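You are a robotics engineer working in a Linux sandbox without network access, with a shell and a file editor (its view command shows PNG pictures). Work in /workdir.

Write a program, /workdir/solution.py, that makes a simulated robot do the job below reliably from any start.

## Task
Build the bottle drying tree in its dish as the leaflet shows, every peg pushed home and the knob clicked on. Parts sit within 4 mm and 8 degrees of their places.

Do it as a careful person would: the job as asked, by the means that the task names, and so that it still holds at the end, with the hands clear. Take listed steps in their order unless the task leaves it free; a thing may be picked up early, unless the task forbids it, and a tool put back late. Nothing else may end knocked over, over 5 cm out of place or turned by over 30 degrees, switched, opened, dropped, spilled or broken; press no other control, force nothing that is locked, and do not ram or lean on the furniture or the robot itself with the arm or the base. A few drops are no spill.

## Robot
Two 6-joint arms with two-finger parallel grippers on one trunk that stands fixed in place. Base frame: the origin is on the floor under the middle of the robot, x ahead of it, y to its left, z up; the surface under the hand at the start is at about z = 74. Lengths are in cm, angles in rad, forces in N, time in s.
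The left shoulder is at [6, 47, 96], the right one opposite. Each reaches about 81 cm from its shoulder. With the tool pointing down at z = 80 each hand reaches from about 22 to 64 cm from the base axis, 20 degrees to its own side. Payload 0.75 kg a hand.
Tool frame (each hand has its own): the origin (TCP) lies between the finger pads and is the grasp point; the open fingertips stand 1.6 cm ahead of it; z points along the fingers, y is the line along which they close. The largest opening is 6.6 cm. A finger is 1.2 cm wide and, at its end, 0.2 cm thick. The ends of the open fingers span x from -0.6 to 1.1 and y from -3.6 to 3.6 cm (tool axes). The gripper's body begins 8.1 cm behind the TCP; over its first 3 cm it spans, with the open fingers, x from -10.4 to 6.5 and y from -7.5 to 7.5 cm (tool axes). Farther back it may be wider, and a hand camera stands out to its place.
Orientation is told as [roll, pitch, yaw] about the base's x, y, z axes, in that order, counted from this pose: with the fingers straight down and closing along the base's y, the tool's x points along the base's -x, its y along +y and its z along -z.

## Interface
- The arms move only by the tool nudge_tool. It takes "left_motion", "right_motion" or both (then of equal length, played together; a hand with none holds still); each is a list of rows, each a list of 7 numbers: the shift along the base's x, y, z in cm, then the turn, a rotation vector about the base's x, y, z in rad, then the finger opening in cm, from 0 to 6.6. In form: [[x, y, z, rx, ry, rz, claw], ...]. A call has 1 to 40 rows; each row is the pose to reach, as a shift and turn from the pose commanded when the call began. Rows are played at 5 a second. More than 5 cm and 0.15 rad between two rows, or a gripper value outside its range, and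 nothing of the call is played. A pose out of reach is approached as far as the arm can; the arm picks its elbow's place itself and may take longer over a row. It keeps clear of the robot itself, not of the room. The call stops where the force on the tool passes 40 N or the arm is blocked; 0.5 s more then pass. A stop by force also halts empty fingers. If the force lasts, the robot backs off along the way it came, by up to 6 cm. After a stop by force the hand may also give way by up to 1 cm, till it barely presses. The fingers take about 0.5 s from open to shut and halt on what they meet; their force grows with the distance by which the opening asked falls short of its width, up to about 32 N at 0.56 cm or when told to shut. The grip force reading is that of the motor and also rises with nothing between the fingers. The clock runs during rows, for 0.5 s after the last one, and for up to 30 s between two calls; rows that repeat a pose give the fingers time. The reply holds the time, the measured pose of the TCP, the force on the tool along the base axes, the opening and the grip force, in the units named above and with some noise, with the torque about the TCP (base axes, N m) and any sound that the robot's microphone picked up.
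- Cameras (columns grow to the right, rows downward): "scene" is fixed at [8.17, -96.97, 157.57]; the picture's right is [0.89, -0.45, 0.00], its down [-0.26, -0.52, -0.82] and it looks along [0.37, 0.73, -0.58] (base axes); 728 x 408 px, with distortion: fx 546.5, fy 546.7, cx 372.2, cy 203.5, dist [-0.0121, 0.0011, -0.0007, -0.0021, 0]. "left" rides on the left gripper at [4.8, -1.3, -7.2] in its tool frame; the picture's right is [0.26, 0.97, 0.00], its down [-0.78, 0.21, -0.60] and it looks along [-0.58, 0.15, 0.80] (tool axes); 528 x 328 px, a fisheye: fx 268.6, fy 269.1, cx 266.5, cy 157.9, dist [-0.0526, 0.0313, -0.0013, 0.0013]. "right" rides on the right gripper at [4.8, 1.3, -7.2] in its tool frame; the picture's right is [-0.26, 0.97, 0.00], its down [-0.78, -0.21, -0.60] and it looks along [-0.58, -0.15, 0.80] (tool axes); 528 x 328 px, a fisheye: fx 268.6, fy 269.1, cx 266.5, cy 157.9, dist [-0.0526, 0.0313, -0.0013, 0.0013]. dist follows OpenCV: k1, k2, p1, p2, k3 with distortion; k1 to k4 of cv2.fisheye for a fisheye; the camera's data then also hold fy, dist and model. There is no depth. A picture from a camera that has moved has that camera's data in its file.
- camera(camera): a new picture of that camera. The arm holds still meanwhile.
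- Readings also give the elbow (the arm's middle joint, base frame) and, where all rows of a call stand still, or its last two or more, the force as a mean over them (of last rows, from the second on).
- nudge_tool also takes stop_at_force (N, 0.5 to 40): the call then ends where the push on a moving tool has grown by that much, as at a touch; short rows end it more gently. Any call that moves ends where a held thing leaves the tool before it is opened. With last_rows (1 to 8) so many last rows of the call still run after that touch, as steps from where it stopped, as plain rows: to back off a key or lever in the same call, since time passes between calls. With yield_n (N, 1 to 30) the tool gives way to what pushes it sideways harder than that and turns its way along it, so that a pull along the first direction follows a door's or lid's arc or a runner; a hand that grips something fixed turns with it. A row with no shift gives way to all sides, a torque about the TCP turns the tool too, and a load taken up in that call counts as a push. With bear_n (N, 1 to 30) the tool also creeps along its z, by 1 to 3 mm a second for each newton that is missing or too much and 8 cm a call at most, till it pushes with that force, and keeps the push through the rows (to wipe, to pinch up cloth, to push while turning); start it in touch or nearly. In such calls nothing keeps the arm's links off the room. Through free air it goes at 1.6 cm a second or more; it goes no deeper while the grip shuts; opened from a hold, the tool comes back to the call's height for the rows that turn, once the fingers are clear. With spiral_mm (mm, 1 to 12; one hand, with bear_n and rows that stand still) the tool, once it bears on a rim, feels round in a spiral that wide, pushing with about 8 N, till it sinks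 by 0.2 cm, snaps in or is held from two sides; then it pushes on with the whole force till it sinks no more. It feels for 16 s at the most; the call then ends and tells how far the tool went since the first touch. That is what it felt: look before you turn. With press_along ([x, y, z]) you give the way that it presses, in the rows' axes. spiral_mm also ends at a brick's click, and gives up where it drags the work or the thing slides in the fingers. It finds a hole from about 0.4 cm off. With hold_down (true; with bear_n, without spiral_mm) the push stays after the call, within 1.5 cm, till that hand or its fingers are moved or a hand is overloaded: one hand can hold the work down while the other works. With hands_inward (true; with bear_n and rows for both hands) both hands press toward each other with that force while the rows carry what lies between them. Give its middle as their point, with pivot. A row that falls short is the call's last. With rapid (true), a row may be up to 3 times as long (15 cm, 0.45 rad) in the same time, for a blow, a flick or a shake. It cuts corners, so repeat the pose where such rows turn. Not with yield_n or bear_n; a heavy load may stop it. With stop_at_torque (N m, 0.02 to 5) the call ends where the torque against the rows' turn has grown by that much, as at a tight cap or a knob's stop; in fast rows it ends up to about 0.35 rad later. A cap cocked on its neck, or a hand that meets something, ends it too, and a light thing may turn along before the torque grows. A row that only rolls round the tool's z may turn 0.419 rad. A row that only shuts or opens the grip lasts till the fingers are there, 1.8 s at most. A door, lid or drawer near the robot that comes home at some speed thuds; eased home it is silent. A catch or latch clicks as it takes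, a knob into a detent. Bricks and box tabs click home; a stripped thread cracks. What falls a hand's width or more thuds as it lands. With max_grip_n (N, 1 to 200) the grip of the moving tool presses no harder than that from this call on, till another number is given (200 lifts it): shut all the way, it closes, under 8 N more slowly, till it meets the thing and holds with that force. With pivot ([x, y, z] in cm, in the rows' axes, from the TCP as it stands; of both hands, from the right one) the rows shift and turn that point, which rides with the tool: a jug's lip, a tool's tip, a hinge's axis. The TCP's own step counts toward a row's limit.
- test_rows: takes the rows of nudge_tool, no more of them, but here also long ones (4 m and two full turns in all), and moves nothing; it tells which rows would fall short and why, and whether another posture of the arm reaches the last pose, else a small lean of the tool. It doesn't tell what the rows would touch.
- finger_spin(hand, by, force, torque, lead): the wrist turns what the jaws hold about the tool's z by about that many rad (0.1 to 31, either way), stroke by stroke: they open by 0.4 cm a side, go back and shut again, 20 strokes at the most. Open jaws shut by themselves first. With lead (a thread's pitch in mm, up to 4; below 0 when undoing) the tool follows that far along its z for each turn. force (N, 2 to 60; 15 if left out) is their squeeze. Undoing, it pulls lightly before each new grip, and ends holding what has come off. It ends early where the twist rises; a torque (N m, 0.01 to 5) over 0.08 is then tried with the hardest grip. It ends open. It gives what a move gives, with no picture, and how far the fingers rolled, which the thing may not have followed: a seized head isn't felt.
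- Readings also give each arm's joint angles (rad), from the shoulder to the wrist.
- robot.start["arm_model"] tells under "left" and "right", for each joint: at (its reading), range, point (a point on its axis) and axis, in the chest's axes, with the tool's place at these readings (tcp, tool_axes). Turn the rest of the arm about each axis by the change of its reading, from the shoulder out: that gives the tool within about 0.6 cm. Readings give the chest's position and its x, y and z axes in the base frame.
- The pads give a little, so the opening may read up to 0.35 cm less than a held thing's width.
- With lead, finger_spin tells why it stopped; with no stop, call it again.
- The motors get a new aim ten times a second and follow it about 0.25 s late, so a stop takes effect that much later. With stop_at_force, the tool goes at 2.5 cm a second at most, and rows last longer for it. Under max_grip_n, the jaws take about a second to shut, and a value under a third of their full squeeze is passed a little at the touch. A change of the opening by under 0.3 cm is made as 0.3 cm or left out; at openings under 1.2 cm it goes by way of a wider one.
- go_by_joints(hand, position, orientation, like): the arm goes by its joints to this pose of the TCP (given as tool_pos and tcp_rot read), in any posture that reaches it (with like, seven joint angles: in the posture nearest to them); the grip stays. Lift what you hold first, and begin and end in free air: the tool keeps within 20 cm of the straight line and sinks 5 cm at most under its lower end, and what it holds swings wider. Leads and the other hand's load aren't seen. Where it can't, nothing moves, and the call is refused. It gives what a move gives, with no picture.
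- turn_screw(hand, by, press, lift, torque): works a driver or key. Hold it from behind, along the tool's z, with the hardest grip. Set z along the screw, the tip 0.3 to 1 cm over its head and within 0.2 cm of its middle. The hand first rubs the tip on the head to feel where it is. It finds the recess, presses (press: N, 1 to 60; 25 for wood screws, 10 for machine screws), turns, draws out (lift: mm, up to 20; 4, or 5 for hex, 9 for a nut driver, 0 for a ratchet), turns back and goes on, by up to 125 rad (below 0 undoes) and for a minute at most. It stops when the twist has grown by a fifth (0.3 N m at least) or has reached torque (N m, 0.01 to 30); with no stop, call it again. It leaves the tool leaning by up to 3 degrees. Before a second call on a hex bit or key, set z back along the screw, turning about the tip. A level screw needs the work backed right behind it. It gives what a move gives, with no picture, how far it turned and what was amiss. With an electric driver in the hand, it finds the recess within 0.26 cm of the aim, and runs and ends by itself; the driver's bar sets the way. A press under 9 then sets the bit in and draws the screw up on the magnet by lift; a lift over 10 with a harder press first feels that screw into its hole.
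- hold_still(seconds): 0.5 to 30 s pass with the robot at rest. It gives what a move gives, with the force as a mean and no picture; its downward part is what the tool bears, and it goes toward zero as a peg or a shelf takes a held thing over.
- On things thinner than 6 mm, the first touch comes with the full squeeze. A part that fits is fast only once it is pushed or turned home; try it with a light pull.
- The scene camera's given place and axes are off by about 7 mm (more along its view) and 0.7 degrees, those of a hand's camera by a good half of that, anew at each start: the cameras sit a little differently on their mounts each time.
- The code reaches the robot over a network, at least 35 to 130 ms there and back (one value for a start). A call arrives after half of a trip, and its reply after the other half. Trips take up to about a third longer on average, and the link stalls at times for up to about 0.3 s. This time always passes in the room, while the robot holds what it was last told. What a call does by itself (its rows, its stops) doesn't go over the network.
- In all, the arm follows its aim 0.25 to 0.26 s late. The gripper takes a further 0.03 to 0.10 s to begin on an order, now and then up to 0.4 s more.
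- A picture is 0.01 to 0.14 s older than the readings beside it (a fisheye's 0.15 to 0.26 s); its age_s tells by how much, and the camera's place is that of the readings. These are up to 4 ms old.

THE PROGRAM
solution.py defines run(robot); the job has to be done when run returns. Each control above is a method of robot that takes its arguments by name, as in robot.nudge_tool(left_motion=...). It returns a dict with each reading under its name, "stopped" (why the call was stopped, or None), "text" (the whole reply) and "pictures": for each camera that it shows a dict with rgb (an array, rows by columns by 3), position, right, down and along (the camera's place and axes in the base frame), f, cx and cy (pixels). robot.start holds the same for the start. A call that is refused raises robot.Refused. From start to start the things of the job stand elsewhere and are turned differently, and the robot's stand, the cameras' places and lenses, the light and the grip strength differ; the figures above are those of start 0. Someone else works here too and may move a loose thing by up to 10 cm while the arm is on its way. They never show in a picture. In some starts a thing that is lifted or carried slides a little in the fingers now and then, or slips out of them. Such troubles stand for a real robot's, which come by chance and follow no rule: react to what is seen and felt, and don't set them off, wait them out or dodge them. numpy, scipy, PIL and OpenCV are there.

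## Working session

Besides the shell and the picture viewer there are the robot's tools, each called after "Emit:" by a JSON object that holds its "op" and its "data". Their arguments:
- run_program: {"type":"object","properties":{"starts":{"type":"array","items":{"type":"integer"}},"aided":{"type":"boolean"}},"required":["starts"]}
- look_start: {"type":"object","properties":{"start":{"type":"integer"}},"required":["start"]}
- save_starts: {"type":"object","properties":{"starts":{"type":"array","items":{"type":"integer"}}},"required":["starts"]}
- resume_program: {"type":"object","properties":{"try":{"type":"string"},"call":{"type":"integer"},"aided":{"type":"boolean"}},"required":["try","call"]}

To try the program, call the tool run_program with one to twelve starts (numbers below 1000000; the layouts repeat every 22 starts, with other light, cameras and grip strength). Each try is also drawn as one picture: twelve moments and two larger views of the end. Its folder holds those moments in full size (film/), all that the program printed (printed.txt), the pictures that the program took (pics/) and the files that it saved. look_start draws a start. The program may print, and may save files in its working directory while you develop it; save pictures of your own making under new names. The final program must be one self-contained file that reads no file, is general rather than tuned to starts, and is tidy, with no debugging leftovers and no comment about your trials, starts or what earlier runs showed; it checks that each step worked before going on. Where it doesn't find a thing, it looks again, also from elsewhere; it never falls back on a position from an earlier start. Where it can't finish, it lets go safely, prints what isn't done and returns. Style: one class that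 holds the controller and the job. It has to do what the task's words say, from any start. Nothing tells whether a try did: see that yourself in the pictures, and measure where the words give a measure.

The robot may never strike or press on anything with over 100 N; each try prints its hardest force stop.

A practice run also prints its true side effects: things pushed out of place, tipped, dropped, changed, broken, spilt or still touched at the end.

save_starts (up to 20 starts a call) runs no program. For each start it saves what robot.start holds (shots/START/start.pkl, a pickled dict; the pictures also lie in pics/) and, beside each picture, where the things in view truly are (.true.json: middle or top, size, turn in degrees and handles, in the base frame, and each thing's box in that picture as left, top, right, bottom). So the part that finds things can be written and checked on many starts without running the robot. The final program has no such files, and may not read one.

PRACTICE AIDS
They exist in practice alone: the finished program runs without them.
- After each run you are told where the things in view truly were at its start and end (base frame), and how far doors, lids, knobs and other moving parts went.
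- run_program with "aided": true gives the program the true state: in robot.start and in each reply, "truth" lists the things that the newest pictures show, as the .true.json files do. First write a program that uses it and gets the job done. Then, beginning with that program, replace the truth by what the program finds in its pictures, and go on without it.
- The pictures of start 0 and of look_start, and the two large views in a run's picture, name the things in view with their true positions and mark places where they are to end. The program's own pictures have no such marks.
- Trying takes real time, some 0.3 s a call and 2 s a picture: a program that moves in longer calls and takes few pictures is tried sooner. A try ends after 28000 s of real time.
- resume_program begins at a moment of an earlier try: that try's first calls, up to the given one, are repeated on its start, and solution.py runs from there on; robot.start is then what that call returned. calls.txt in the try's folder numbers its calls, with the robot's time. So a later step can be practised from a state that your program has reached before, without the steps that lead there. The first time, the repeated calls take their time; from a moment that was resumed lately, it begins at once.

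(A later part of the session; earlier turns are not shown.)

View /workdir/runs/047_start79/film.png

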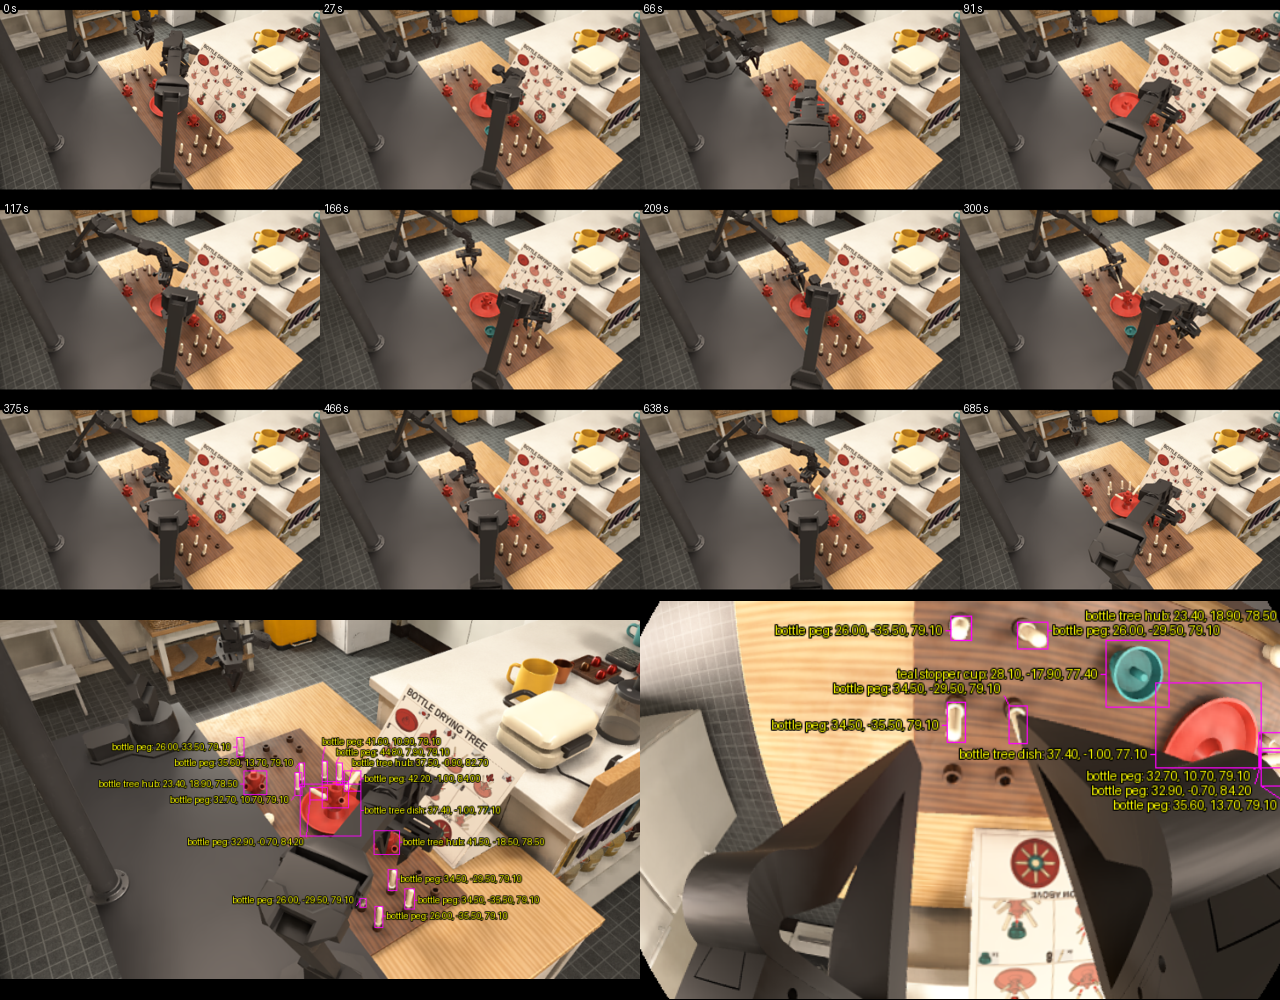

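```bash
cd /workdir; cut -c1-160 runs/047_start79/calls.txt | head -230
```

```text
1 1.0 s go_by_joints
2 2.0 s go_by_joints
3 4.7 s nudge_tool
4 7.3 s nudge_tool
5 7.4 s camera
6 10.4 s nudge_tool
7 10.5 s camera
8 14.5 s nudge_tool
9 14.6 s camera
10 17.2 s nudge_tool
11 17.2 s camera
12 21.3 s nudge_tool
13 24.1 s nudge_tool
14 24.1 s camera
15 27.3 s nudge_tool
16 27.4 s camera
17 31.4 s nudge_tool
18 31.4 s camera
19 35.0 s nudge_tool
20 35.0 s camera
21 36.7 s nudge_tool
22 36.8 s camera
23 38.7 s nudge_tool
24 38.8 s camera
25 41.0 s nudge_tool
26 41.0 s camera
27 42.9 s nudge_tool
28 42.9 s camera
29 45.2 s nudge_tool
30 45.2 s camera
31 47.2 s nudge_tool
32 47.2 s camera
33 50.2 s nudge_tool
34 50.2 s camera
35 54.0 s nudge_tool
36 54.0 s camera
37 56.9 s nudge_tool
38 57.1 s camera
39 59.8 s nudge_tool
40 59.8 s camera
41 62.1 s nudge_tool
42 62.1 s camera
43 64.0 s nudge_tool
44 64.1 s camera
45 66.5 s nudge_tool
46 66.5 s camera
47 69.1 s nudge_tool
48 69.1 s camera
49 71.0 s nudge_tool
50 71.0 s camera
51 73.7 s nudge_tool
52 73.7 s camera
53 76.3 s nudge_tool
54 76.3 s camera
55 78.6 s nudge_tool
56 78.7 s camera
57 82.0 s nudge_tool
58 82.0 s camera
59 85.6 s nudge_tool
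60 87.6 s nudge_tool
61 87.7 s camera
62 91.3 s nudge_tool
63 94.0 s nudge_tool
64 94.1 s camera
65 95.5 s nudge_tool
66 97.8 s nudge_tool
67 97.9 s camera
68 100.4 s nudge_tool
69 102.8 s nudge_tool
70 105.2 s nudge_tool
71 106.3 s nudge_tool
72 107.9 s nudge_tool
73 110.8 s nudge_tool
74 110.9 s camera
75 117.3 s nudge_tool
76 117.4 s camera
77 117.6 s camera
78 117.9 s camera
79 119.3 s nudge_tool
80 121.9 s nudge_tool
81 124.3 s nudge_tool
82 124.4 s camera
83 124.6 s camera
84 127.2 s nudge_tool
85 129.6 s nudge_tool
86 131.9 s nudge_tool
87 134.3 s nudge_tool
88 136.7 s nudge_tool
89 139.0 s nudge_tool
90 141.4 s nudge_tool
91 143.8 s nudge_tool
92 146.2 s nudge_tool
93 147.9 s nudge_tool
94 148.0 s camera
95 148.2 s camera
96 149.6 s nudge_tool
97 151.4 s nudge_tool
98 151.5 s camera
99 151.8 s camera
100 157.0 s nudge_tool
101 157.1 s camera
102 161.8 s nudge_tool
103 161.9 s camera
104 163.6 s nudge_tool
105 165.9 s nudge_tool
106 166.0 s camera
107 166.2 s camera
108 168.7 s nudge_tool
109 171.1 s nudge_tool
110 173.4 s nudge_tool
111 174.6 s nudge_tool
112 176.2 s nudge_tool
113 182.2 s nudge_tool
114 182.2 s camera
115 185.4 s nudge_tool
116 185.5 s camera
117 186.8 s nudge_tool
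118 189.2 s nudge_tool
119 191.6 s nudge_tool
120 191.6 s camera
121 191.9 s camera
122 194.5 s nudge_tool
123 196.9 s nudge_tool
124 199.2 s nudge_tool
125 201.6 s nudge_tool
126 204.0 s nudge_tool
127 206.3 s nudge_tool
128 208.7 s nudge_tool
129 211.1 s nudge_tool
130 213.6 s nudge_tool
131 216.0 s nudge_tool
132 218.3 s nudge_tool
133 220.7 s nudge_tool
134 223.1 s nudge_tool
135 225.4 s nudge_tool
136 227.2 s nudge_tool
137 227.2 s camera
138 227.6 s camera
139 229.1 s nudge_tool
140 231.4 s nudge_tool
141 231.5 s camera
142 231.8 s camera
143 238.4 s nudge_tool
144 242.2 s nudge_tool
145 242.2 s camera
146 243.7 s nudge_tool
147 246.1 s nudge_tool
148 246.1 s camera
149 248.8 s nudge_tool
150 251.1 s nudge_tool
151 253.6 s nudge_tool
152 254.7 s nudge_tool
153 262.1 s nudge_tool
154 263.3 s nudge_tool
155 265.6 s nudge_tool
156 267.0 s nudge_tool
157 268.8 s nudge_tool
158 268.8 s camera
159 269.2 s camera
160 273.0 s nudge_tool
161 273.0 s camera
162 274.9 s nudge_tool
163 275.0 s camera
164 278.4 s nudge_tool
165 278.5 s camera
166 281.5 s nudge_tool
167 281.7 s camera
168 283.4 s nudge_tool
169 285.7 s nudge_tool
170 285.8 s camera
171 285.9 s camera
172 288.4 s nudge_tool
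173 290.7 s nudge_tool
174 293.2 s nudge_tool
175 294.4 s nudge_tool
176 295.9 s nudge_tool
177 300.1 s nudge_tool
178 300.2 s camera
179 300.6 s camera
180 302.0 s nudge_tool
181 305.8 s nudge_tool
182 305.9 s camera
183 307.3 s nudge_tool
184 307.3 s camera
185 309.9 s nudge_tool
186 310.0 s camera
187 311.4 s nudge_tool
188 311.5 s camera
189 311.9 s camera
190 313.3 s nudge_tool
191 315.6 s nudge_tool
192 315.7 s camera
193 317.1 s nudge_tool
194 317.1 s camera
195 319.7 s nudge_tool
196 319.8 s camera
197 321.4 s nudge_tool
198 321.5 s camera
199 321.9 s camera
200 323.3 s nudge_tool
201 325.7 s nudge_tool
202 325.7 s camera
203 327.2 s nudge_tool
204 327.3 s camera
205 329.9 s nudge_tool
206 329.9 s camera
207 331.4 s nudge_tool
208 331.4 s camera
209 331.9 s camera
210 333.2 s nudge_tool
211 335.6 s nudge_tool
212 335.6 s camera
213 337.2 s nudge_tool
214 337.3 s camera
215 339.9 s nudge_tool
216 340.0 s camera
217 341.4 s nudge_tool
218 341.5 s camera
219 341.9 s camera
220 343.3 s nudge_tool
221 345.7 s nudge_tool
222 345.7 s camera
223 347.1 s nudge_tool
224 347.2 s camera
225 349.8 s nudge_tool
226 349.8 s camera
227 351.2 s nudge_tool
228 351.3 s camera
229 351.7 s camera
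230 353.1 s nudge_tool
```

```bash
cd /workdir; cat src/30_hands.py
```

```text
    # ---------------------------------------------------------------- handling
    # A task is a record of an arm, a part, the grip and the tool's pose on it (the hold), its parent and its seat.

    def lose(self, arm):
        """Notes that the held part is gone; unless it sits on the tree, it is somewhere under the hand."""
        part, arm.load = arm.load.part, None
        part.state = "built" if part in self.built else "missing"
        if part.state == "missing":
            part.frame, part.sought, part.astray = pose(place=[*self.tool(arm)[:2, 3], BOARD]), False, True

    def withdraw(self):
        """Brings the hands back into free air, the way they came."""
        arms = [arm for arm in self.arms.values() if arm.way_out is not None]
        for arm in arms:
            if not arm.load and arm.opening == 0:
                self.grip([arm], KIT["peg"].opening)
        goals = [(arm, arm.way_out) for arm in arms]
        for arm in arms:
            arm.way_out = None
        if goals:
            self.slide(goals)

    def keep_in_sight(self, task):
        """Makes sure that a task's part is still much where the grip on it was planned."""
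        planned = task.part.frame @ task.hold
        self.failed.append(planned)
        self.expect([task.arm], [task.part])
        self.failed.pop()
        change = twist_between(planned, task.part.frame @ task.hold)
        if np.linalg.norm(change[:3]) > 0.5 or np.linalg.norm(change[3:]) > 2.5:
            raise Trouble(f"the {task.part.kind} is not quite where it was")

    def take(self, tasks):
        """Grips each task's part, going by what the hand's camera sees on the way."""
        kit, arms = KIT[tasks[0].part.kind], [task.arm for task in tasks]

        def grasps(back):
            return [(task.arm, raised(task.part.frame @ task.hold, -back)) for task in tasks]

        for k, task in enumerate(tasks):
            task.arm.opening = task.grip.opening
            self.travel(*grasps(kit.retreat)[k])
            task.arm.way_out = self.tool(task.arm)
            self.keep_in_sight(task)
        if any(sideways(goal[:3, 3] - self.tool(arm)[:3, 3], goal[:3, 2]) > 0.6 for arm, goal in grasps(kit.retreat)):
            self.slide(grasps(kit.retreat))
        for arm, goal in grasps(kit.retreat):
            arm.way_out = goal
        self.slide(grasps(3.3))
        self.inch(grasps(2.6))
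        for task in tasks:
            self.keep_in_sight(task)
        self.inch(grasps(1.9))
        self.inch(grasps(1.2))
        self.shake([(arm, goal, NO_PUSH) for arm, goal in grasps(0)])
        self.grip(arms, 0)
        if any(self.width(task.arm) > task.grip.width + 0.15 for task in tasks):
            self.shake([(arm, self.tool(arm), NO_PUSH) for arm in arms])
        for task in tasks:
            if abs(self.width(task.arm) - task.grip.width) < 0.35:
                self.note_load(task)
            else:
                self.failed.append(self.tool(task.arm))
                self.grip([task.arm], task.grip.opening)
                task.part.state = "built" if task.part in self.built else "missing"
        if not all(arm.load for arm in arms):
            raise Trouble(f"the fingers did not get the {tasks[0].part.kind}")

    def note_load(self, task):
        """Notes where a gripped part lies in the hand; the pads have centred it between them."""
        arm, part, meant = task.arm, task.part, inverse(task.hold)
        miss = twist_between(meant, inverse(self.tool(arm)) @ part.frame)
        frame = inverse(self.true_mount(arm)) @ nudged(meant, miss * [0, 1, 0, 1, 0, 1])
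        if part.state == "loose":
            arm.way_out = shifted(self.tool(arm), 3 * UP)
        if part.rack:
            holder = self.those("holder", "missing")[0]
            self.attach(holder, part, np.eye(4), np.zeros(6))
            holder.state = "loose"
        arm.load = Record(part=part, grip=task.grip, frame=frame, taken=frame)
        part.state, part.rack = "held", False

    def let_go(self, arms, state):
        for arm in arms:
            arm.way_out = raised(self.tool(arm), -KIT[arm.load.part.kind].retreat)
            opening, arm.load.part.state, arm.load = arm.load.grip.opening, state, None
        self.grip(arms, opening)
        self.withdraw()

    def put_down(self, arm, frame):
        """Puts the held part on the board."""
        part = arm.load.part

        def goal(height):
            return shifted(frame, height * UP) @ inverse(self.in_hand(arm))

        self.travel(arm, goal(5))
        self.watch(arm)
        if not self.vacant(part.kind, frame[:3, 3], 0):
            raise Trouble("the place is taken")
        arm.way_out = goal(5)
        self.slide([(arm, goal(3.6))])
        for height in (3.0, 2.5, 2.0):
            self.inch([(arm, goal(height))])
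        for height in (1.2, 0.5, -0.1):
            self.shake([(arm, goal(height), NO_PUSH)])
        if self.place_of(part)[2, 3] > frame[2, 3] + 0.7:
            raise Trouble(f"the {part.kind} does not go down")
        part.frame, part.keyed = frame, part.kind == "hub"
        self.forget(part, 0.3, 0.05)
        self.let_go([arm], "loose")

    def hand_over(self, arm, tool):
        """Offers the held part in a pose and takes it with the other hand, to which it is a loose part meanwhile."""
        self.travel(arm, tool)
        self.watch(arm)
        task, load = self.plan_takeover(arm, self.tool(arm)), arm.load
        part, pivot = load.part, self.tool(arm)[:3, 1]
        if task is None:
            self.failed.append(tool)
            raise Trouble(f"the other hand cannot get at the {part.kind}")
        part.frame, part.state, arm.load, arm.way_out = self.place_of(part), "loose", None, self.tool(arm)
        swing = np.r_[pivot, np.cross(pivot, part.frame[:3, 3] - carry(self.tool(arm), PAD))]
        self.detach(part, np.diag(np.repeat([0.04, 0.5], 3) ** 2) + 0.15 ** 2 * np.outer(swing, swing))
        try:
            self.take([task])
        finally:
            if not task.arm.load:
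                part.state, arm.load, arm.way_out = "held", load, None
        task.arm.way_out, arm.way_out = None, raised(self.tool(arm), -KIT[part.kind].retreat)
        self.grip([arm], load.grip.opening + 0.8)

    def off_seat(self, task):
        """Where a task's part is, in the axes of its seat."""
        return (inverse(task.parent.frame @ task.seat) @ self.place_of(task.part))[:3, 3]

    def over_seat(self, task, height):
        """The tool's pose that has the held part at a height over its seat, as far aside as the task is feeling."""
        return task.parent.frame @ task.seat @ pose(place=[*task.aside, height]) @ inverse(self.in_hand(task.arm))

    def sight(self, task):
        self.expect(task.eyes, [task.parent] if task.part.kind == "peg" else self.built[::-1] + [self.dish])

    def post_lookout(self, task):
        """Has the other hand watch a task's seat from the side, if it can get there."""
        arm, kit, seated = task.arm, KIT[task.part.kind], self.over_seat(task, 0)
        busy = [self.arm_balls(arm, self.joints_for(arm, tool), kit.opening, True) + [0, 0, 0, 1.5]
                for tool in (seated, raised(seated, -kit.retreat), self.over_seat(task, kit.way + 4))]
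        if self.inspect(self.other(arm), carry(task.parent.frame @ task.seat, 2 * UP), 0.0, 0.7, 12, busy):
            task.eyes = [arm, self.other(arm)]

    def line_up(self, tasks):
        """Brings parts down to their seats in small steps, looking at both on the way."""
        way = KIT[tasks[0].part.kind].way

        def goals(gap):
            return [(task.arm, self.over_seat(task, way + gap)) for task in tasks]

        arriving = [task for task in tasks if task.arm.way_out is None]
        for task in arriving:
            self.travel(task.arm, self.over_seat(task, way + 4))
            task.arm.way_out = self.over_seat(task, way + 4)
            if task.part.kind != "peg":
                self.watch(task.arm)
                self.post_lookout(task)
            self.sight(task)
        if arriving:
            self.slide(goals(2.3))
            self.inch(goals(1.7))
        for _ in range(3):
            before = goals(1.2)
            self.inch(before)
            for task in tasks:
                self.sight(task)
            if all(np.linalg.norm(old[:3, 3] - new[:3, 3]) < 0.4 for (_, old), (_, new) in zip(before, goals(1.2))):
                break
            self.slide(goals(1.8))
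        self.inch(goals(0.75))
        self.inch(goals(0.35))
        self.shake([(arm, goal, NO_PUSH) for arm, goal in goals(-0.2)])

    def depth(self, task):
        """How far a task's part has gone onto its seat; not at all if it is beside it.

        A part that has once been well in is caught: if it seems to be aside later, the tree has given way.
        """
        x, y, height = self.off_seat(task)
        depth, aside = KIT[task.part.kind].way - height, np.hypot(x, y)
        task.caught |= depth > 1.2 and aside < 0.4
        return depth * (task.caught or aside < 0.8)

    def entered(self, task):
        return self.depth(task) > np.clip(np.hypot(*self.off_seat(task)[:2]), ENTERED, FIRM)

    def press(self, tasks, trial):
        """Pushes parts ever harder till they go no further. False if one has not entered under the trial push."""
        kind, self.clicked = tasks[0].part.kind, False
        kit, pushes, stalls = KIT[kind], list(KIT[kind].pushes), 0
        while pushes:
            before = np.array([self.depth(task) for task in tasks])
            self.shake([(task.arm, self.over_seat(task, max(kit.way - depth - 0.45, -0.7)),
                         -pushes[0] * (task.parent.frame @ task.seat)[:3, 2]) for task, depth in zip(tasks, before)])
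            depths = np.array([self.depth(task) for task in tasks])
            if not all(map(self.entered, tasks)) and (pushes[0] >= min(trial, pushes[-1]) or not depths.all()):
                return False
            gain = (np.minimum(depths, kit.way) - before).max()
            stalls = (stalls + 1) * (gain < 0.1)
            if kind == "knob" and (self.clicked or depths.min() > kit.way + 0.5):
                break
            if kind == "peg" and stalls >= 3 and depths.min() > kit.way - HOME:
                break
            if gain < 0.25:
                pushes.pop(0)
        return True

    def ease(self, tasks):
        """Ends the push on parts and looks where they are now."""
        self.relax([task.arm for task in tasks])
        self.loosen(self.dish, 0.1, 0.02)
        for task in tasks:
            for arm in task.eyes:
                self.watch(arm)

    def assemble(self, tasks):
        """Puts parts on their seats at the same time; one that sits there already is gripped and pushed again."""
        outside = [task for task in tasks if task.part.state == "held"]
        sitting = [task for task in tasks if task not in outside]
        for task in tasks:
            task.part.parent, task.part.seat = task.parent, task.seat
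        self.loosen(self.dish, 0.1, 0.02)
        try:
            for aside, trial in FEELERS:
                for task in outside:
                    task.aside = aside
                if outside:
                    self.line_up(outside)
                if sitting:
                    self.take(sitting)
                sitting, pressed = [], self.press(tasks, trial)
                outside = [task for task in tasks if not self.entered(task)]
                if pressed:
                    self.ease(tasks)
                    outside = [task for task in tasks if self.depth(task) < FIRM]
                else:
                    self.relax([task.arm for task in tasks])
                if not outside:
                    break
                self.slide([(task.arm, shifted(self.tool(task.arm), 1.7 * (task.parent.frame @ task.seat)[:3, 2]))
                            for task in outside], 0.5)
                self.loosen(self.dish, 0.1, 0.02)
            else:
                tasks[0].part.keyed = tasks[0].part.kind == "hub"
                self.loosen(self.dish, 0.3, 0.3)
                raise Trouble(f"a {tasks[0].part.kind} does not go onto its seat")
        except Trouble:
            entered = [task for task in tasks if task.arm.load and self.entered(task)]
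            if entered:
                self.ease(entered)
            raise
        finally:
            self.leave([task for task in tasks if task.arm.load and self.depth(task) > FIRM])

    def leave(self, tasks):
        """Lets go of parts on their seats and checks how they sit."""
        if not tasks:
            return
        for task in tasks:
            task.part.proud = max(self.off_seat(task)[2], 0)
            task.part.pressings += 1
            self.built += [task.part] * (task.part not in self.built)
        self.loosen(self.dish, 0.2, 0.03)
        self.let_go([task.arm for task in tasks], "built")
        self.check_seats([arm for task in tasks for arm in task.eyes], [task.part for task in tasks])

    def check_seats(self, arms, parts):
        """Measures by how much built parts stand proud of their seats; only a view from the side shows that one does.

        One that doesn't show on its seat is missing.
        """
        target, doubtful, unseen = carry(parts[0].frame, 3 * UP), list(parts), list(parts)
        nearest = self.nearest_arm(target)
        for swing, arm in [(0.0, None), *product((0.0, 0.7, -0.7), (nearest, self.other(nearest)))]:
            for part in doubtful:
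                self.attach(part, part.parent, raised(part.seat, part.proud),
                            np.add(PLAY[part.kind], [0.02, 0.02, 0, 0, 0, 0.4]))
            views = [self.inspect(arm, target, swing, 0.6, 10)] if arm else [self.watch(arm) for arm in arms]
            for view, part in product(filter(None, views), list(doubtful)):
                if part in view.found and part in doubtful:
                    proud = (inverse(part.parent.frame @ part.seat) @ part.frame)[2, 3]
                    sight = unit(carry(part.frame, 3 * UP) - self.camera(view)[:3, 3])
                    part.proud, unseen = proud * (proud > HOME), [other for other in unseen if other is not part]
                    if not part.proud or arm and sideways(sight, part.frame[:3, 2]) > 0.7:
                        doubtful.remove(part)
            if not doubtful:
                return
            self.loosen(self.dish, 0.5, 0.1)
        for part in unseen:
            self.built.remove(part)
            part.state, part.sought, part.astray = "missing", False, True
        if unseen:
            raise Trouble(f"a {unseen[0].kind} did not stay on its seat")

    def turned(self):
        """By how much the dish has been turned since the first hub went on."""
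        return wrapped(heading(self.dish.frame) - heading(self.site))

    def move_tree(self, task, legs):
        """Takes the tree along the board through lists of motions, gripping the top post and lifting its hub a hair.

        A grip with a lead twists the hubs through their play as it closes. If the post leaves the fingers, the tree
        may have stayed up to half a quarter turn behind them.
        """
        arm, hub = task.arm, task.part
        self.take([task])
        start = shifted(swing_about(hub.frame, -heading(legs[0][0])) @ self.tool(arm), 0.15 * UP)
        try:
            for motions in legs:
                self.through({arm.name: self.leading(arm, [motion @ start for motion in motions])})
            end = legs[-1][-1] @ start
            self.shake([(arm, shifted(end, (start[2, 3] - end[2, 3]) * UP), NO_PUSH)])
        finally:
            motion = self.tool(arm) @ inverse(start)
            angle, shift = heading(motion), (motion @ hub.frame - hub.frame)[:3, 3] * [1, 1, 0]
            if not arm.load:
                self.failed.append(hub.frame @ task.hold)
                angle -= np.clip(angle, -QUARTER / 2, QUARTER / 2) / 2
            self.dish.frame = shifted(spun(self.dish.frame, angle), shift)
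            self.loosen(self.dish, 0.5, 0.2)
            if arm.load:
                self.let_go([arm], "built")
            else:
                arm.way_out = raised(self.tool(arm), -KIT["hub"].retreat)
                self.withdraw()
            self.expect([arm], [hub])

    def turn_tree(self, hub, angle):
        """Turns the tree as far towards an angle as one stroke goes, and takes back what the dish has strayed.

        The hand rises once the twist binds the posts in their holes, which takes weight off the dish. Dying swings
        at the end centre each hub in its play. The lag is by how many steps the tree tends to fall short.
        """
        tiers, step, before = len(self.those("hub", "built")), KEY_PLAY * np.sign(angle), self.turned()
        stray = (self.dish.frame - self.site)[:3, 3]
        back = -stray / max(np.linalg.norm(stray), 1) * (np.linalg.norm(stray) < 4) * [1, 1, 0]
        motions = [shifted(swing_about(self.dish.frame, k * step), back * min(k / 6, 1))
                   for k in range(round(angle / step + self.lag) + tiers + 1)]
        task = self.plan_stroke(hub, motions, tiers + 5, (0, tiers + 1))
        if task is None:
            self.barred = np.sign(angle)
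            raise Trouble("the tree cannot be turned that way")
        steps = task.count - 1 - tiers
        stroke = [shifted(motions[k], UP * np.interp(k - tiers, (0, 4, 20), RISE))
                  for k in range(task.lead, task.count)]
        stops = [max(steps + (tiers - k) * (-1) ** k, task.lead) for k in range(tiers + 1)]
        swings = [[motions[round(k)] for k in np.linspace(a, b, abs(b - a) + 1)] for a, b in zip(stops, stops[1:])]
        self.move_tree(task, [stroke] + swings)
        self.lag = np.clip((self.lag + steps - wrapped(self.turned() - before) / step) / 2, 0, 4)

    def draw_near(self, hub):
        """Slides the dish a little towards the robot if the arms would have to stretch too far."""
        shift = self.plan_shift()
        self.site = shifted(self.dish.frame, shift)
        motions = [pose(place=shift * share) for share in np.linspace(0, 1, 12)]
        task = self.plan_stroke(hub, motions, len(motions)) if shift.any() else None
        if task:
            self.move_tree(task, [motions])
```

```bash
cd /workdir; ls runs/047_start79/pics | grep png | sed -n 38,75p | tr '\n' ' '; echo; cat src/00_head.py
```

```text
101_left.png 102_right.png 116_left.png 117_right.png 120_left.png 121_right.png 124_left.png 126_right.png 130_left.png 131_right.png 139_left.png 141_right.png 146_left.png 147_right.png 166_left.png 167_right.png 170_left.png 171_right.png 175_right.png 178_right.png 190_right.png 191_right.png 193_right.png 195_right.png 197_left.png 200_right.png 203_left.png 204_right.png 212_left.png 213_left.png 216_right.png 218_right.png 220_right.png 222_left.png 223_left.png 226_right.png 229_right.png 231_right.png 
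"""Builds the bottle drying tree: three hubs with four pegs each, the cup and the knob.

Lengths are in cm, angles in rad and forces in N. Poses are 4 x 4 matrices in the base frame.
"""
from itertools import product
from types import SimpleNamespace as Record

import cv2
import numpy as np
from scipy.spatial.distance import cdist
from scipy.spatial.transform import Rotation

HANDS = ("left", "right")
UP = np.array([0.0, 0.0, 1.0])
FINGERS_DOWN = np.diag([-1.0, 1.0, -1.0])
QUARTER = np.pi / 2
STILL = np.eye(4)

# The arms.
JOINT_SIGN = {"left": -1.0, "right": 1.0}
UPPER_ARM = np.array([5.955, 0.0, 30.0])
FOREARM = 30.0
HAND_LENGTH = 19.97
JOINT_LOW = np.array([-3.0, -1.75, 0.5, -2.95, 0.16, -2.95])
JOINT_HIGH = np.array([3.0, 1.17, 3.0, 2.95, 2.12, 2.95])
DEAD_BAND = np.array([0.006, 0.012, 0.010, 0.002, 0.005, 0.006])
DITHER = DEAD_BAND * [1, 1, -1, 1, 1, 1]
TREMBLE = (1.3, 1.3, -1.2, -1.2, 1.0, 1.0, -0.8, -0.8, 0.0)
TRIM_GAIN = np.array([0.5, 0.5, 0.45, 0.3, 0.4, 0.3])
SAG = np.array([0.0, 4.2e-4, 2.8e-4, 1e-3, 0.0, 0.0])
STIFFNESS = np.array([7000, 26000, 22000, 3000, 7500, 2000])
NO_PUSH = np.zeros(3)
OPEN = 6.6
PAD = np.array([0.3, 0.0, 0.8])

# The room that things take up, as balls (x, y, z, radius).
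FINGER_BALLS = np.array([(0, 0.1, 1.3, 0.35), (0.75, 0.1, 1.3, 0.35), (-0.2, 0.3, 0.3, 0.45), (0.7, 0.3, 0.3, 0.45),
                         (-0.5, 0.7, -1, 0.7), (0.7, 0.7, -1, 0.7), (-0.8, 1.2, -2.4, 0.9), (0.8, 1.2, -2.4, 0.9),
                         (-0.8, 3, -4.3, 1.4), (0.8, 3, -4.3, 1.4), (-1, 1.4, -4.5, 1.3), (1, 1.4, -4.5, 1.3),
                         (0, 2.4, -6.8, 2.5)])
BODY_BALLS = np.array([(0, -4.5, -10.2, 3), (0, 4.5, -10.2, 3), (0, 0, -11.5, 4), (4.7, -1, -9, 2.3), (4.7, 1, -9, 2.3),
                       (-7.8, 0, -10.2, 3), (-4.5, 0, -12, 3.3), (0, 0, -16, 3.8)])
PLATFORM = np.array([18.2, 83.3])
LEAFLET_SLANT = 0.45

# The kit.
BOARD = 75.0
POST_HALF = 0.8
POST_HEIGHT = 1.62
DISH_SEAT = 2.6
HUB_SEAT = 5.38
CUP_SEAT = 3.5
SOCKET_SLANT = 0.715
SOCKET_MOUTH = np.array([3.21, 0.0, 3.42])
PEG_LENGTH = 8.2
PEG_COLLAR = 2.3
SOCKET_DEPTH = 1.9
HOLE_HALF = 0.85
STACK = ("dish", "hub", "hub", "hub", "cup", "knob")

# How each kind is handled: the height at which it is gripped, with which leans of the hand and which opening, the
# width that the grip then reads, and how far the hand backs off; the way that the part goes onto its seat, and
# the pushes for that.
LEANS = (0.0, 0.17, 0.35, 0.5, 0.65, 0.8, 1.0)
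STROKE_LEANS = LEANS + (0.73, 0.87)
LYING = 0.7
KIT = {
    "dish": Record(count=1),
    "peg": Record(count=12, height=4.1, leans=LEANS[:4], opening=3.2, width=1.05, retreat=7.0,
                  way=2.0, pushes=range(3, 25, 3)),
    "hub": Record(count=3, height=6.65, leans=LEANS, opening=2.9, width=1.49, retreat=4.5,
                  way=1.6, pushes=(0, 2, 4)),
    "cup": Record(count=1, height=4.1, leans=LEANS, opening=2.6, width=0.85, retreat=4.5,
                  way=1.6, pushes=(0, 2, 4)),
    "knob": Record(count=1, height=2.3, leans=LEANS, opening=4.4, width=2.87, retreat=5.0,
                   way=1.3, pushes=range(3, 34, 3)),
    "holder": Record(count=12),
}
LOW_LEANS = LEANS[3:] + (1.15, 1.35)
FALLEN_LEANS = {"peg": (), "hub": LOW_LEANS, "cup": LOW_LEANS[:-1], "knob": LOW_LEANS}
# Makeshift grips on a fallen part: where the pads meet it (heading, radius, height), with which leans and opening,
# the width that the grip then reads, and its cost. A peg held near its plug leaves room for a grip from its tip.
MAKESHIFT = {
    "peg": [((0, 0, height), np.linspace(0.97, 2.17, 5), 2.4, 1.05, cost)
            for height, cost in ((1.0, 0.3), (3.9, 0.0), (4.8, 2.0), (5.9, 2.2), (7.0, 2.4))],
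    "hub": [((QUARTER / 2, 0, 0.7), np.linspace(1.85, np.pi, 7), 5.0, 3.28, 0.0),
            ((0, 2.85, 3.0), np.linspace(0.4, 2.8, 9), 3.3, 1.72, 0.0)],
    "cup": [((0, 0, 0.8), np.linspace(1.6, np.pi, 8), 5.0, 3.28, 0.0)],
    "knob": [((0, 0, 0.55), np.linspace(1.6, np.pi, 8), 3.5, 1.85, 0.0)],
}
ENTERED = 0.24
FIRM = 0.7
HOME = 0.3
KEY_PLAY = 0.05
RISE = (0.0, 0.6, 1.0)
PAIR_HEADINGS = np.radians(np.arange(60, 121, 10))
PEG_SPINS = np.linspace(-1.2, 1.2, 7)
PLAY = {"hub": [0.006, 0.006, 0.035, 0.05, 0.05, 0.02], "cup": [0.006, 0.006, 0.001, 0.05, 0.05, 0.02],
        "peg": [0.015, 0.015, 0.001, 0.04, 0.04, 0.1], "knob": [0.015, 0.015, 0.001, 0.04, 0.04, 0.1]}
# The tries at a seat: how far aside each one aims, and the push under which the part has to enter.
FEELERS = (((0, 0), 6), ((0, 0), 6), ((0, 0), 9), ((0.22, 0), 9), ((-0.22, 0), 9), ((0, 0.22), 9), ((0, -0.22), 9),
           ((0, 0), 15))


def unit(v):
    v = np.asarray(v, float)
    return v / np.linalg.norm(v)


def sideways(vector, direction):
    return np.linalg.norm(np.cross(vector, direction))


def turn(vector):
    return cv2.Rodrigues(np.asarray(vector, float))[0]


def turn_of(matrix):
    return Rotation.from_matrix(matrix).as_rotvec()


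def about_y(angle):
    c, s = np.cos(angle), np.sin(angle)
    return np.array([[c, 0.0, s], [0.0, 1.0, 0.0], [-s, 0.0, c]])


def about_z(angle):
    c, s = np.cos(angle), np.sin(angle)
    return np.array([[c, -s, 0.0], [s, c, 0.0], [0.0, 0.0, 1.0]])


def pose(rotation=np.eye(3), place=(0.0, 0.0, 0.0)):
    frame = np.eye(4)
    frame[:3, :3], frame[:3, 3] = rotation, place
    return frame


def inverse(frame):
    return pose(frame[:3, :3].T, -frame[:3, :3].T @ frame[:3, 3])


def carry(frame, points):
    return np.asarray(points, float) @ frame[:3, :3].T + frame[:3, 3]


def shifted(frame, shift):
    return pose(frame[:3, :3], frame[:3, 3] + shift)


def nudged(frame, twist):
    """The frame turned about its own origin by twist[:3] and shifted by twist[3:]."""
    return pose(turn(twist[:3]) @ frame[:3, :3], frame[:3, 3] + twist[3:])


def twist_between(start, end):
    return np.r_[turn_of(end[:3, :3] @ start[:3, :3].T), end[:3, 3] - start[:3, 3]]


def heading(frame):
    return np.arctan2(frame[1, 0], frame[0, 0])


def tilt_of(frame):
    return np.arccos(np.clip(frame[2, 2], -1, 1))


def wrapped(angle, period=2 * np.pi):
    return (angle + period / 2) % period - period / 2


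def hand_turn(yaw, lean=0.0):
    """Fingers down, then leant to point outwards along the heading yaw."""
    return about_z(yaw) @ about_y(-lean) @ FINGERS_DOWN


def raised(frame, height):
    """The frame shifted along its own z."""
    return shifted(frame, frame[:3, 2] * height)


def spun(frame, angle):
    """The frame turned about its own z."""
    return frame @ pose(about_z(angle))


def swing_about(frame, angle):
    """The motion that turns things about the plumb line through a frame's origin."""
    return pose(about_z(angle), frame[:3, 3] - about_z(angle) @ frame[:3, 3])


def hold_at(yaw, radius, height, lean, roll=0.0):
    """The tool's pose in the frame of a part that it grips, the hand leaning to the side on which the pads are."""
    rotation = hand_turn(yaw, lean) @ about_z(roll)
    return pose(rotation, about_z(yaw) @ [-radius, 0, height] - rotation @ PAD)


def usual_grip(kind, lean, shift=0.0):
    """A grip from above; a hub is gripped by the flats of its post."""
    kit, (yaw, radius) = KIT[kind], (QUARTER / 2, -0.35 * lean) if kind == "hub" else (0.0, 0.0)
    return Record(hold=hold_at(yaw, radius, kit.height + shift, lean), lean=lean, opening=kit.opening, width=kit.width,
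                  cost=0.6 * lean + shift, makeshift=False)


def makeshift_grips(rows):
    """Grips that only serve to pass a part on to the other hand."""
    return [Record(hold=hold_at(*point, lean, roll), lean=lean, opening=opening, width=width, cost=cost, makeshift=True)
            for point, leans, opening, width, cost in rows for lean in leans for roll in (0, np.pi)]


def takeover_grips(kind):
    """Grips on a part in the other hand; a peg held by its tip is taken near its plug and then passed back."""
    if kind != "peg":
        return [usual_grip(kind, lean) for lean in (0.35, 0.65)]
    return ([usual_grip(kind, lean, shift) for lean in (0.0, 0.35) for shift in (0.0, 1.0, 1.7, 2.1)]
            + makeshift_grips([((0, 0, 1.0), (1.6, 2.1), KIT[kind].opening, KIT[kind].width, 8.0)]))


def spins(kind, count=16):
    """Turns about a part's axis after which it has the same shape."""
    return [pose(about_z(angle)) for angle in np.linspace(0, 2 * np.pi, 4 if kind == "hub" else count, endpoint=False)]


def middle_of(kind, frame):
    return carry(frame, UP * BOUNDS[kind][0])


def lever(arm):
    """The matrix that gives the twist at the end of a lever arm from that at its root."""
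    return np.block([[np.eye(3), np.zeros((3, 3))], [np.cross(np.eye(3), arm).T, np.eye(3)]])


def both(rotation):
    """The matrix that turns both halves of a twist."""
    return np.kron(np.eye(2), rotation)


def fan(doubt, step):
    """Angles to either side that cover a doubt."""
    angles = np.arange(0, min(3 * doubt, 0.8) + 1e-6, step)
    return np.r_[-angles[:0:-1], angles]


def placed(frame, balls):
    return np.c_[carry(frame, balls[:, :3]), balls[:, 3]]


def gap_between(balls, others):
    return (cdist(balls[:, :3], others[:, :3]) - balls[:, 3:] - others[:, 3]).min(initial=np.inf)


def shadowed(points, balls):
    """Which points lie in or behind one of the balls, seen from the origin."""
    ranges = np.linalg.norm(points, axis=1)[:, None]
    ahead = points @ balls[:, :3].T / ranges
    return ((ahead > 0) & (ahead < ranges) & ((balls[:, :3] ** 2).sum(1) - ahead ** 2 < balls[:, 3] ** 2)).any(1)


def ring(count, radius, height, size):
    return [(radius * np.cos(a), radius * np.sin(a), height, size) for a in np.arange(count) * 2 * np.pi / count]


def lathe(profile, rings, outlines, frame=np.eye(4), dome=None):
    """A solid of revolution; rings and outlines number the corners and sides that show as edges.

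    A dome on its top is given by its radius, its rise, its middle's height and the latitude at which it begins.
    """
    if dome:
        radius, rise, height, first = dome
        profile = profile + [(radius * np.cos(a), height + rise * np.sin(a)) for a in np.linspace(first, QUARTER, 20)]
    profile = np.array(profile, float)
    low = profile[:, 1].min() - 0.1
    polygon = np.vstack([profile, profile[::-1] * [-1, 1]])
    cells = np.round((polygon + [0.2, -low]) * 50).astype(np.int32)
    section = np.zeros((cells[:, 1].max() + 5, cells[:, 0].max() + 5), np.uint8)
    cv2.fillPoly(section, [cells], 1)
    section = cv2.erode(section, np.ones((3, 3), np.uint8))[:, 10:] > 0
    return Record(round=True, profile=profile, rings=rings, outlines=outlines, frame=frame, dome=dome,
                  low=low, section=section)


def square_post(height, yaw):
    return Record(round=False, frame=pose(about_z(yaw), UP * height))


def contains(solid, points):
    x, y, z = np.moveaxis(carry(inverse(solid.frame), points), -1, 0)
    if solid.round:
        rows, columns = solid.section.shape
        return solid.section[np.clip(((z - solid.low) * 50 + 0.5).astype(int), 0, rows - 1),
                             np.minimum((np.hypot(x, y) * 50 + 0.5).astype(int), columns - 1)]
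    side = np.maximum(abs(x), abs(y))
    return ((side < POST_HALF - 0.02) & (z > -0.1) & (z < POST_HEIGHT - 0.02)
            & (side + z < POST_HALF + POST_HEIGHT - 0.18))


def edges(solid, eye, step):
    """Points on the creases of a solid and on its outline from the eye, with their tangents."""
    eye = carry(inverse(solid.frame), eye)
    points, tangents = [], []

    def line(a, b, tangent):
        count = max(1, int(np.linalg.norm(b - a) / step))
        points.append(a + (np.arange(count)[:, None] + 0.5) / count * (b - a))
        tangents.append(np.tile(tangent, (count, 1)))

    if solid.round:
        for r, z in solid.profile[list(solid.rings)]:
            a = np.linspace(0, 2 * np.pi, int(np.clip(2 * np.pi * r / step, 10, 140)), endpoint=False)
            points.append(np.c_[r * np.cos(a), r * np.sin(a), np.full(len(a), z)])
            tangents.append(np.c_[-np.sin(a), np.cos(a), np.zeros(len(a))])
        for k in solid.outlines:
            (r0, z0), (r1, z1) = solid.profile[k:k + 2]
            out, up = unit([z1 - z0, r0 - r1])
            cosine = (out * r0 + up * (z0 - eye[2])) / (out * np.hypot(*eye[:2]) + 1e-9)
            if abs(cosine) < 0.97:
                for side in (-1, 1):
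                    spin = about_z(np.arctan2(eye[1], eye[0]) + side * np.arccos(cosine))
                    line(spin @ [r0, 0, z0], spin @ [r1, 0, z1], spin @ [-up, 0, out])
        if solid.dome:
            radius, rise, height, first = solid.dome
            scale = np.array([radius, radius, rise])
            sight = (eye - height * UP) / scale
            a = np.linspace(0, 2 * np.pi, int(2 * np.pi * radius / step), endpoint=False)
            spokes = np.c_[np.cos(a), np.sin(a)] @ np.linalg.svd(sight[None])[2][1:]
            rim = sight / (sight @ sight) + spokes * np.sqrt(max(1 - 1 / (sight @ sight), 0))
            points.append((rim * scale + height * UP)[rim[:, 2] > np.sin(first)])
            tangents.append(np.cross(unit(sight), spokes)[rim[:, 2] > np.sin(first)] * scale / radius)
    else:
        h, top, neck = POST_HALF, POST_HALF - 0.15, POST_HEIGHT - 0.15
        for k in range(4):
            spin = about_z(k * QUARTER)
            for a, b in (([h, -h, 0], [h, h, 0]), ([h, h, 0], [h, h, neck]),
                         ([h, -h, neck], [h, h, neck]),
                         ([top, -top, POST_HEIGHT], [top, top, POST_HEIGHT])):
                line(spin @ a, spin @ b, unit(spin @ b - spin @ a))
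    if not points:
        return np.zeros((0, 3)), np.zeros((0, 3))
    return carry(solid.frame, np.vstack(points)), np.vstack(tangents) @ solid.frame[:3, :3].T


def hole_edges(_):
    """Points round the square hole in a cup's underside, with their tangents."""
    side = np.c_[np.full(12, HOLE_HALF), np.linspace(-0.7, 0.7, 12), np.zeros(12)]
    spins = [about_z(k * QUARTER) for k in range(4)]
    return np.vstack([side @ spin.T for spin in spins]), np.repeat([spin[:, 1] for spin in spins], 12, axis=0)


def socket_frame(k):
    """The mouth of a hub's socket in the hub's frame, z pointing out of it."""
    return pose(about_z(k * QUARTER)) @ pose(about_y(SOCKET_SLANT), SOCKET_MOUTH)


SHAPES = {
    "dish": [lathe([(0, 0), (8.6, 0), (9.48, 2.31), (8.96, 2.31), (8.05, 0.79), (3.0, 0.79), (2.03, DISH_SEAT),
                    (0, DISH_SEAT)], (2, 3, 4, 5, 6), (1, 5)), square_post(DISH_SEAT, 0.0)],
    "hub": [lathe([(0, 0), (1.7, 0), (1.7, HUB_SEAT - 0.03), (0, HUB_SEAT - 0.03)], (1, 2), (1,)),
            square_post(HUB_SEAT, QUARTER / 2)]
           + [lathe([(0, -3), (0.92, -3), (0.92, 0), (0.61, 0), (0.61, -2), (0, -2)], (2, 3), (1,),
                    socket_frame(k)) for k in range(4)],
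    "peg": [lathe([(0, 0), (0.56, 0), (0.56, PEG_COLLAR), (0.875, PEG_COLLAR), (0.875, 2.6), (0.6, 2.6)],
                  (1, 3, 4), (1, 5), dome=(0.6, 0.6, PEG_LENGTH - 0.6, 0))],
    "holder": [lathe([(0.7, 0), (1.07, 0), (1.07, 1.55), (0.7, 1.55), (0.7, 0)], (1, 2), (1,))],
    "cup": [lathe([(0, 0), (1.7, 0), (1.7, 1.9), (2.7, 2.0), (2.98, 3.78), (2.72, 3.78), (2.48, 2.22), (0.49, 2.22),
                   (0.49, 4.7), (0.4, 4.8), (0, 4.8)], (1, 4, 5, 6, 7, 9), (1, 3, 7))],
    "knob": [lathe([(0, 0), (0.99, 0), (0.99, 1.37)], (1,), (1,), dome=(1.5, 1.255, 2.31, -0.85))],
}

BALLS = {
    "dish": np.array(ring(32, 8.6, 1.4, 1.1) + [(0, 0, 1.2, 2.4), (0, 0, 3.3, 1.1)]),
    "hub": np.array(ring(4, 2.8, 2.95, 1.15) + [(0, 0, 1.5, 1.8), (0, 0, 3.8, 1.8), (0, 0, 6.1, 1.1)]),
    "peg": np.array([(0, 0, z, 0.65) for z in np.linspace(0.6, 7.6, 9)] + [(0, 0, 2.45, 0.85)]),
    "holder": np.array([(0, 0, 0.8, 1.25)]),
    "cup": np.array(ring(10, 2.2, 3.0, 0.9) + [(0, 0, 1.4, 1.8), (0, 0, 4.2, 0.65)]),
    "knob": np.array([(0, 0, 0.9, 1.1), (0, 0, 2.2, 1.5)]),
}

# Seeing.
WOBBLE = 0.002
GAMMA = 2.2
GAZE = unit([-0.25, 0.0, 1.0])
GLANCE = (-0.3, 0.8, 0.0)
SIGHT_STEPS = np.r_[0.08, 0.16, 0.26, np.arange(0.4, 4, 0.14), np.arange(4, 19, 0.3)]
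BOUNDS = {"dish": (1.5, 9.5), "hub": (3.5, 4.2), "peg": (4.1, 4.3), "holder": (0.8, 1.4), "cup": (2.6, 3.4),
          "knob": (1.9, 2.2)}
FOOTPRINT = {"dish": 9.4, "hub": 3.2, "peg": 1.1, "holder": 1.1, "cup": 2.6, "knob": 1.4}
COLOUR = {"dish": "red", "hub": "red", "peg": "pale", "cup": "teal", "knob": "pale"}
CONVINCING = 0.72
# Places beside the dish at which the board shows, and its usual shade: log green over red, and log green.
BARE_BOARD = np.array([(x, y, 0) for x in range(-8, 9, 2) for y in range(-34, 35, 2) if abs(y) > 11], float)
BOARD_SHADE = (-0.28, 4.78)
# How a standing part and a fallen one stand out: rings (height, radius) within it, and the gap to a ring around it.
STANDING = {"dish": ([(1.0, 7.5), (1.0, 4.0)], 3.5), "hub": ([(1.0, 1.2), (3.0, 1.2), (5.0, 1.2)], 3.5),
            "cup": ([(3.6, 2.2), (2.5, 1.0)], 1.6), "knob": ([(2.3, 0.9)], 1.3),
            "peg": ([(3.0, 0.2), (4.5, 0.2), (6.0, 0.2), (7.5, 0.2)], 1.1)}
FALLEN = {"hub": ([(2.5, 1.2)], 3.8), "cup": ([(2.3, 1.2)], 2.8), "knob": ([(1.3, 0.8)], 1.8),
          "peg": ([(0.7, 0.2)], 1.1)}
# The tilts in which a part comes to rest, be it on its side or across the board's edge.
TILTS = {"hub": (1.15, 2.1), "cup": (0.37, 1.1, 1.4, 2.77), "knob": (1.35, 3.1), "peg": (0.0, 1.62)}
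CIRCUIT = ((0.0, 0.2, 21), (0.8, 0.4, 16), (-0.6, 0.5, 14), (0.2, 0.0, 12))
DISH_GUESSES = ((46, 0), (38, 8), (38, -8), (54, 8), (54, -8))
BOARD_SPOTS = ((45, -30), (45, 30), (30, -14), (30, 14), (54, -16), (54, 16), (28, 0), (32, -34), (32, 34),
               (56, -36), (56, 36), (42, -14), (42, 14), (60, 0), (22, -20), (22, 20), (44, -44), (44, 44))
SHOW_PLACES = np.array(list(product((30, 37, 44), (-16, -8, 0, 8, 16), (104, 110))), float)
```

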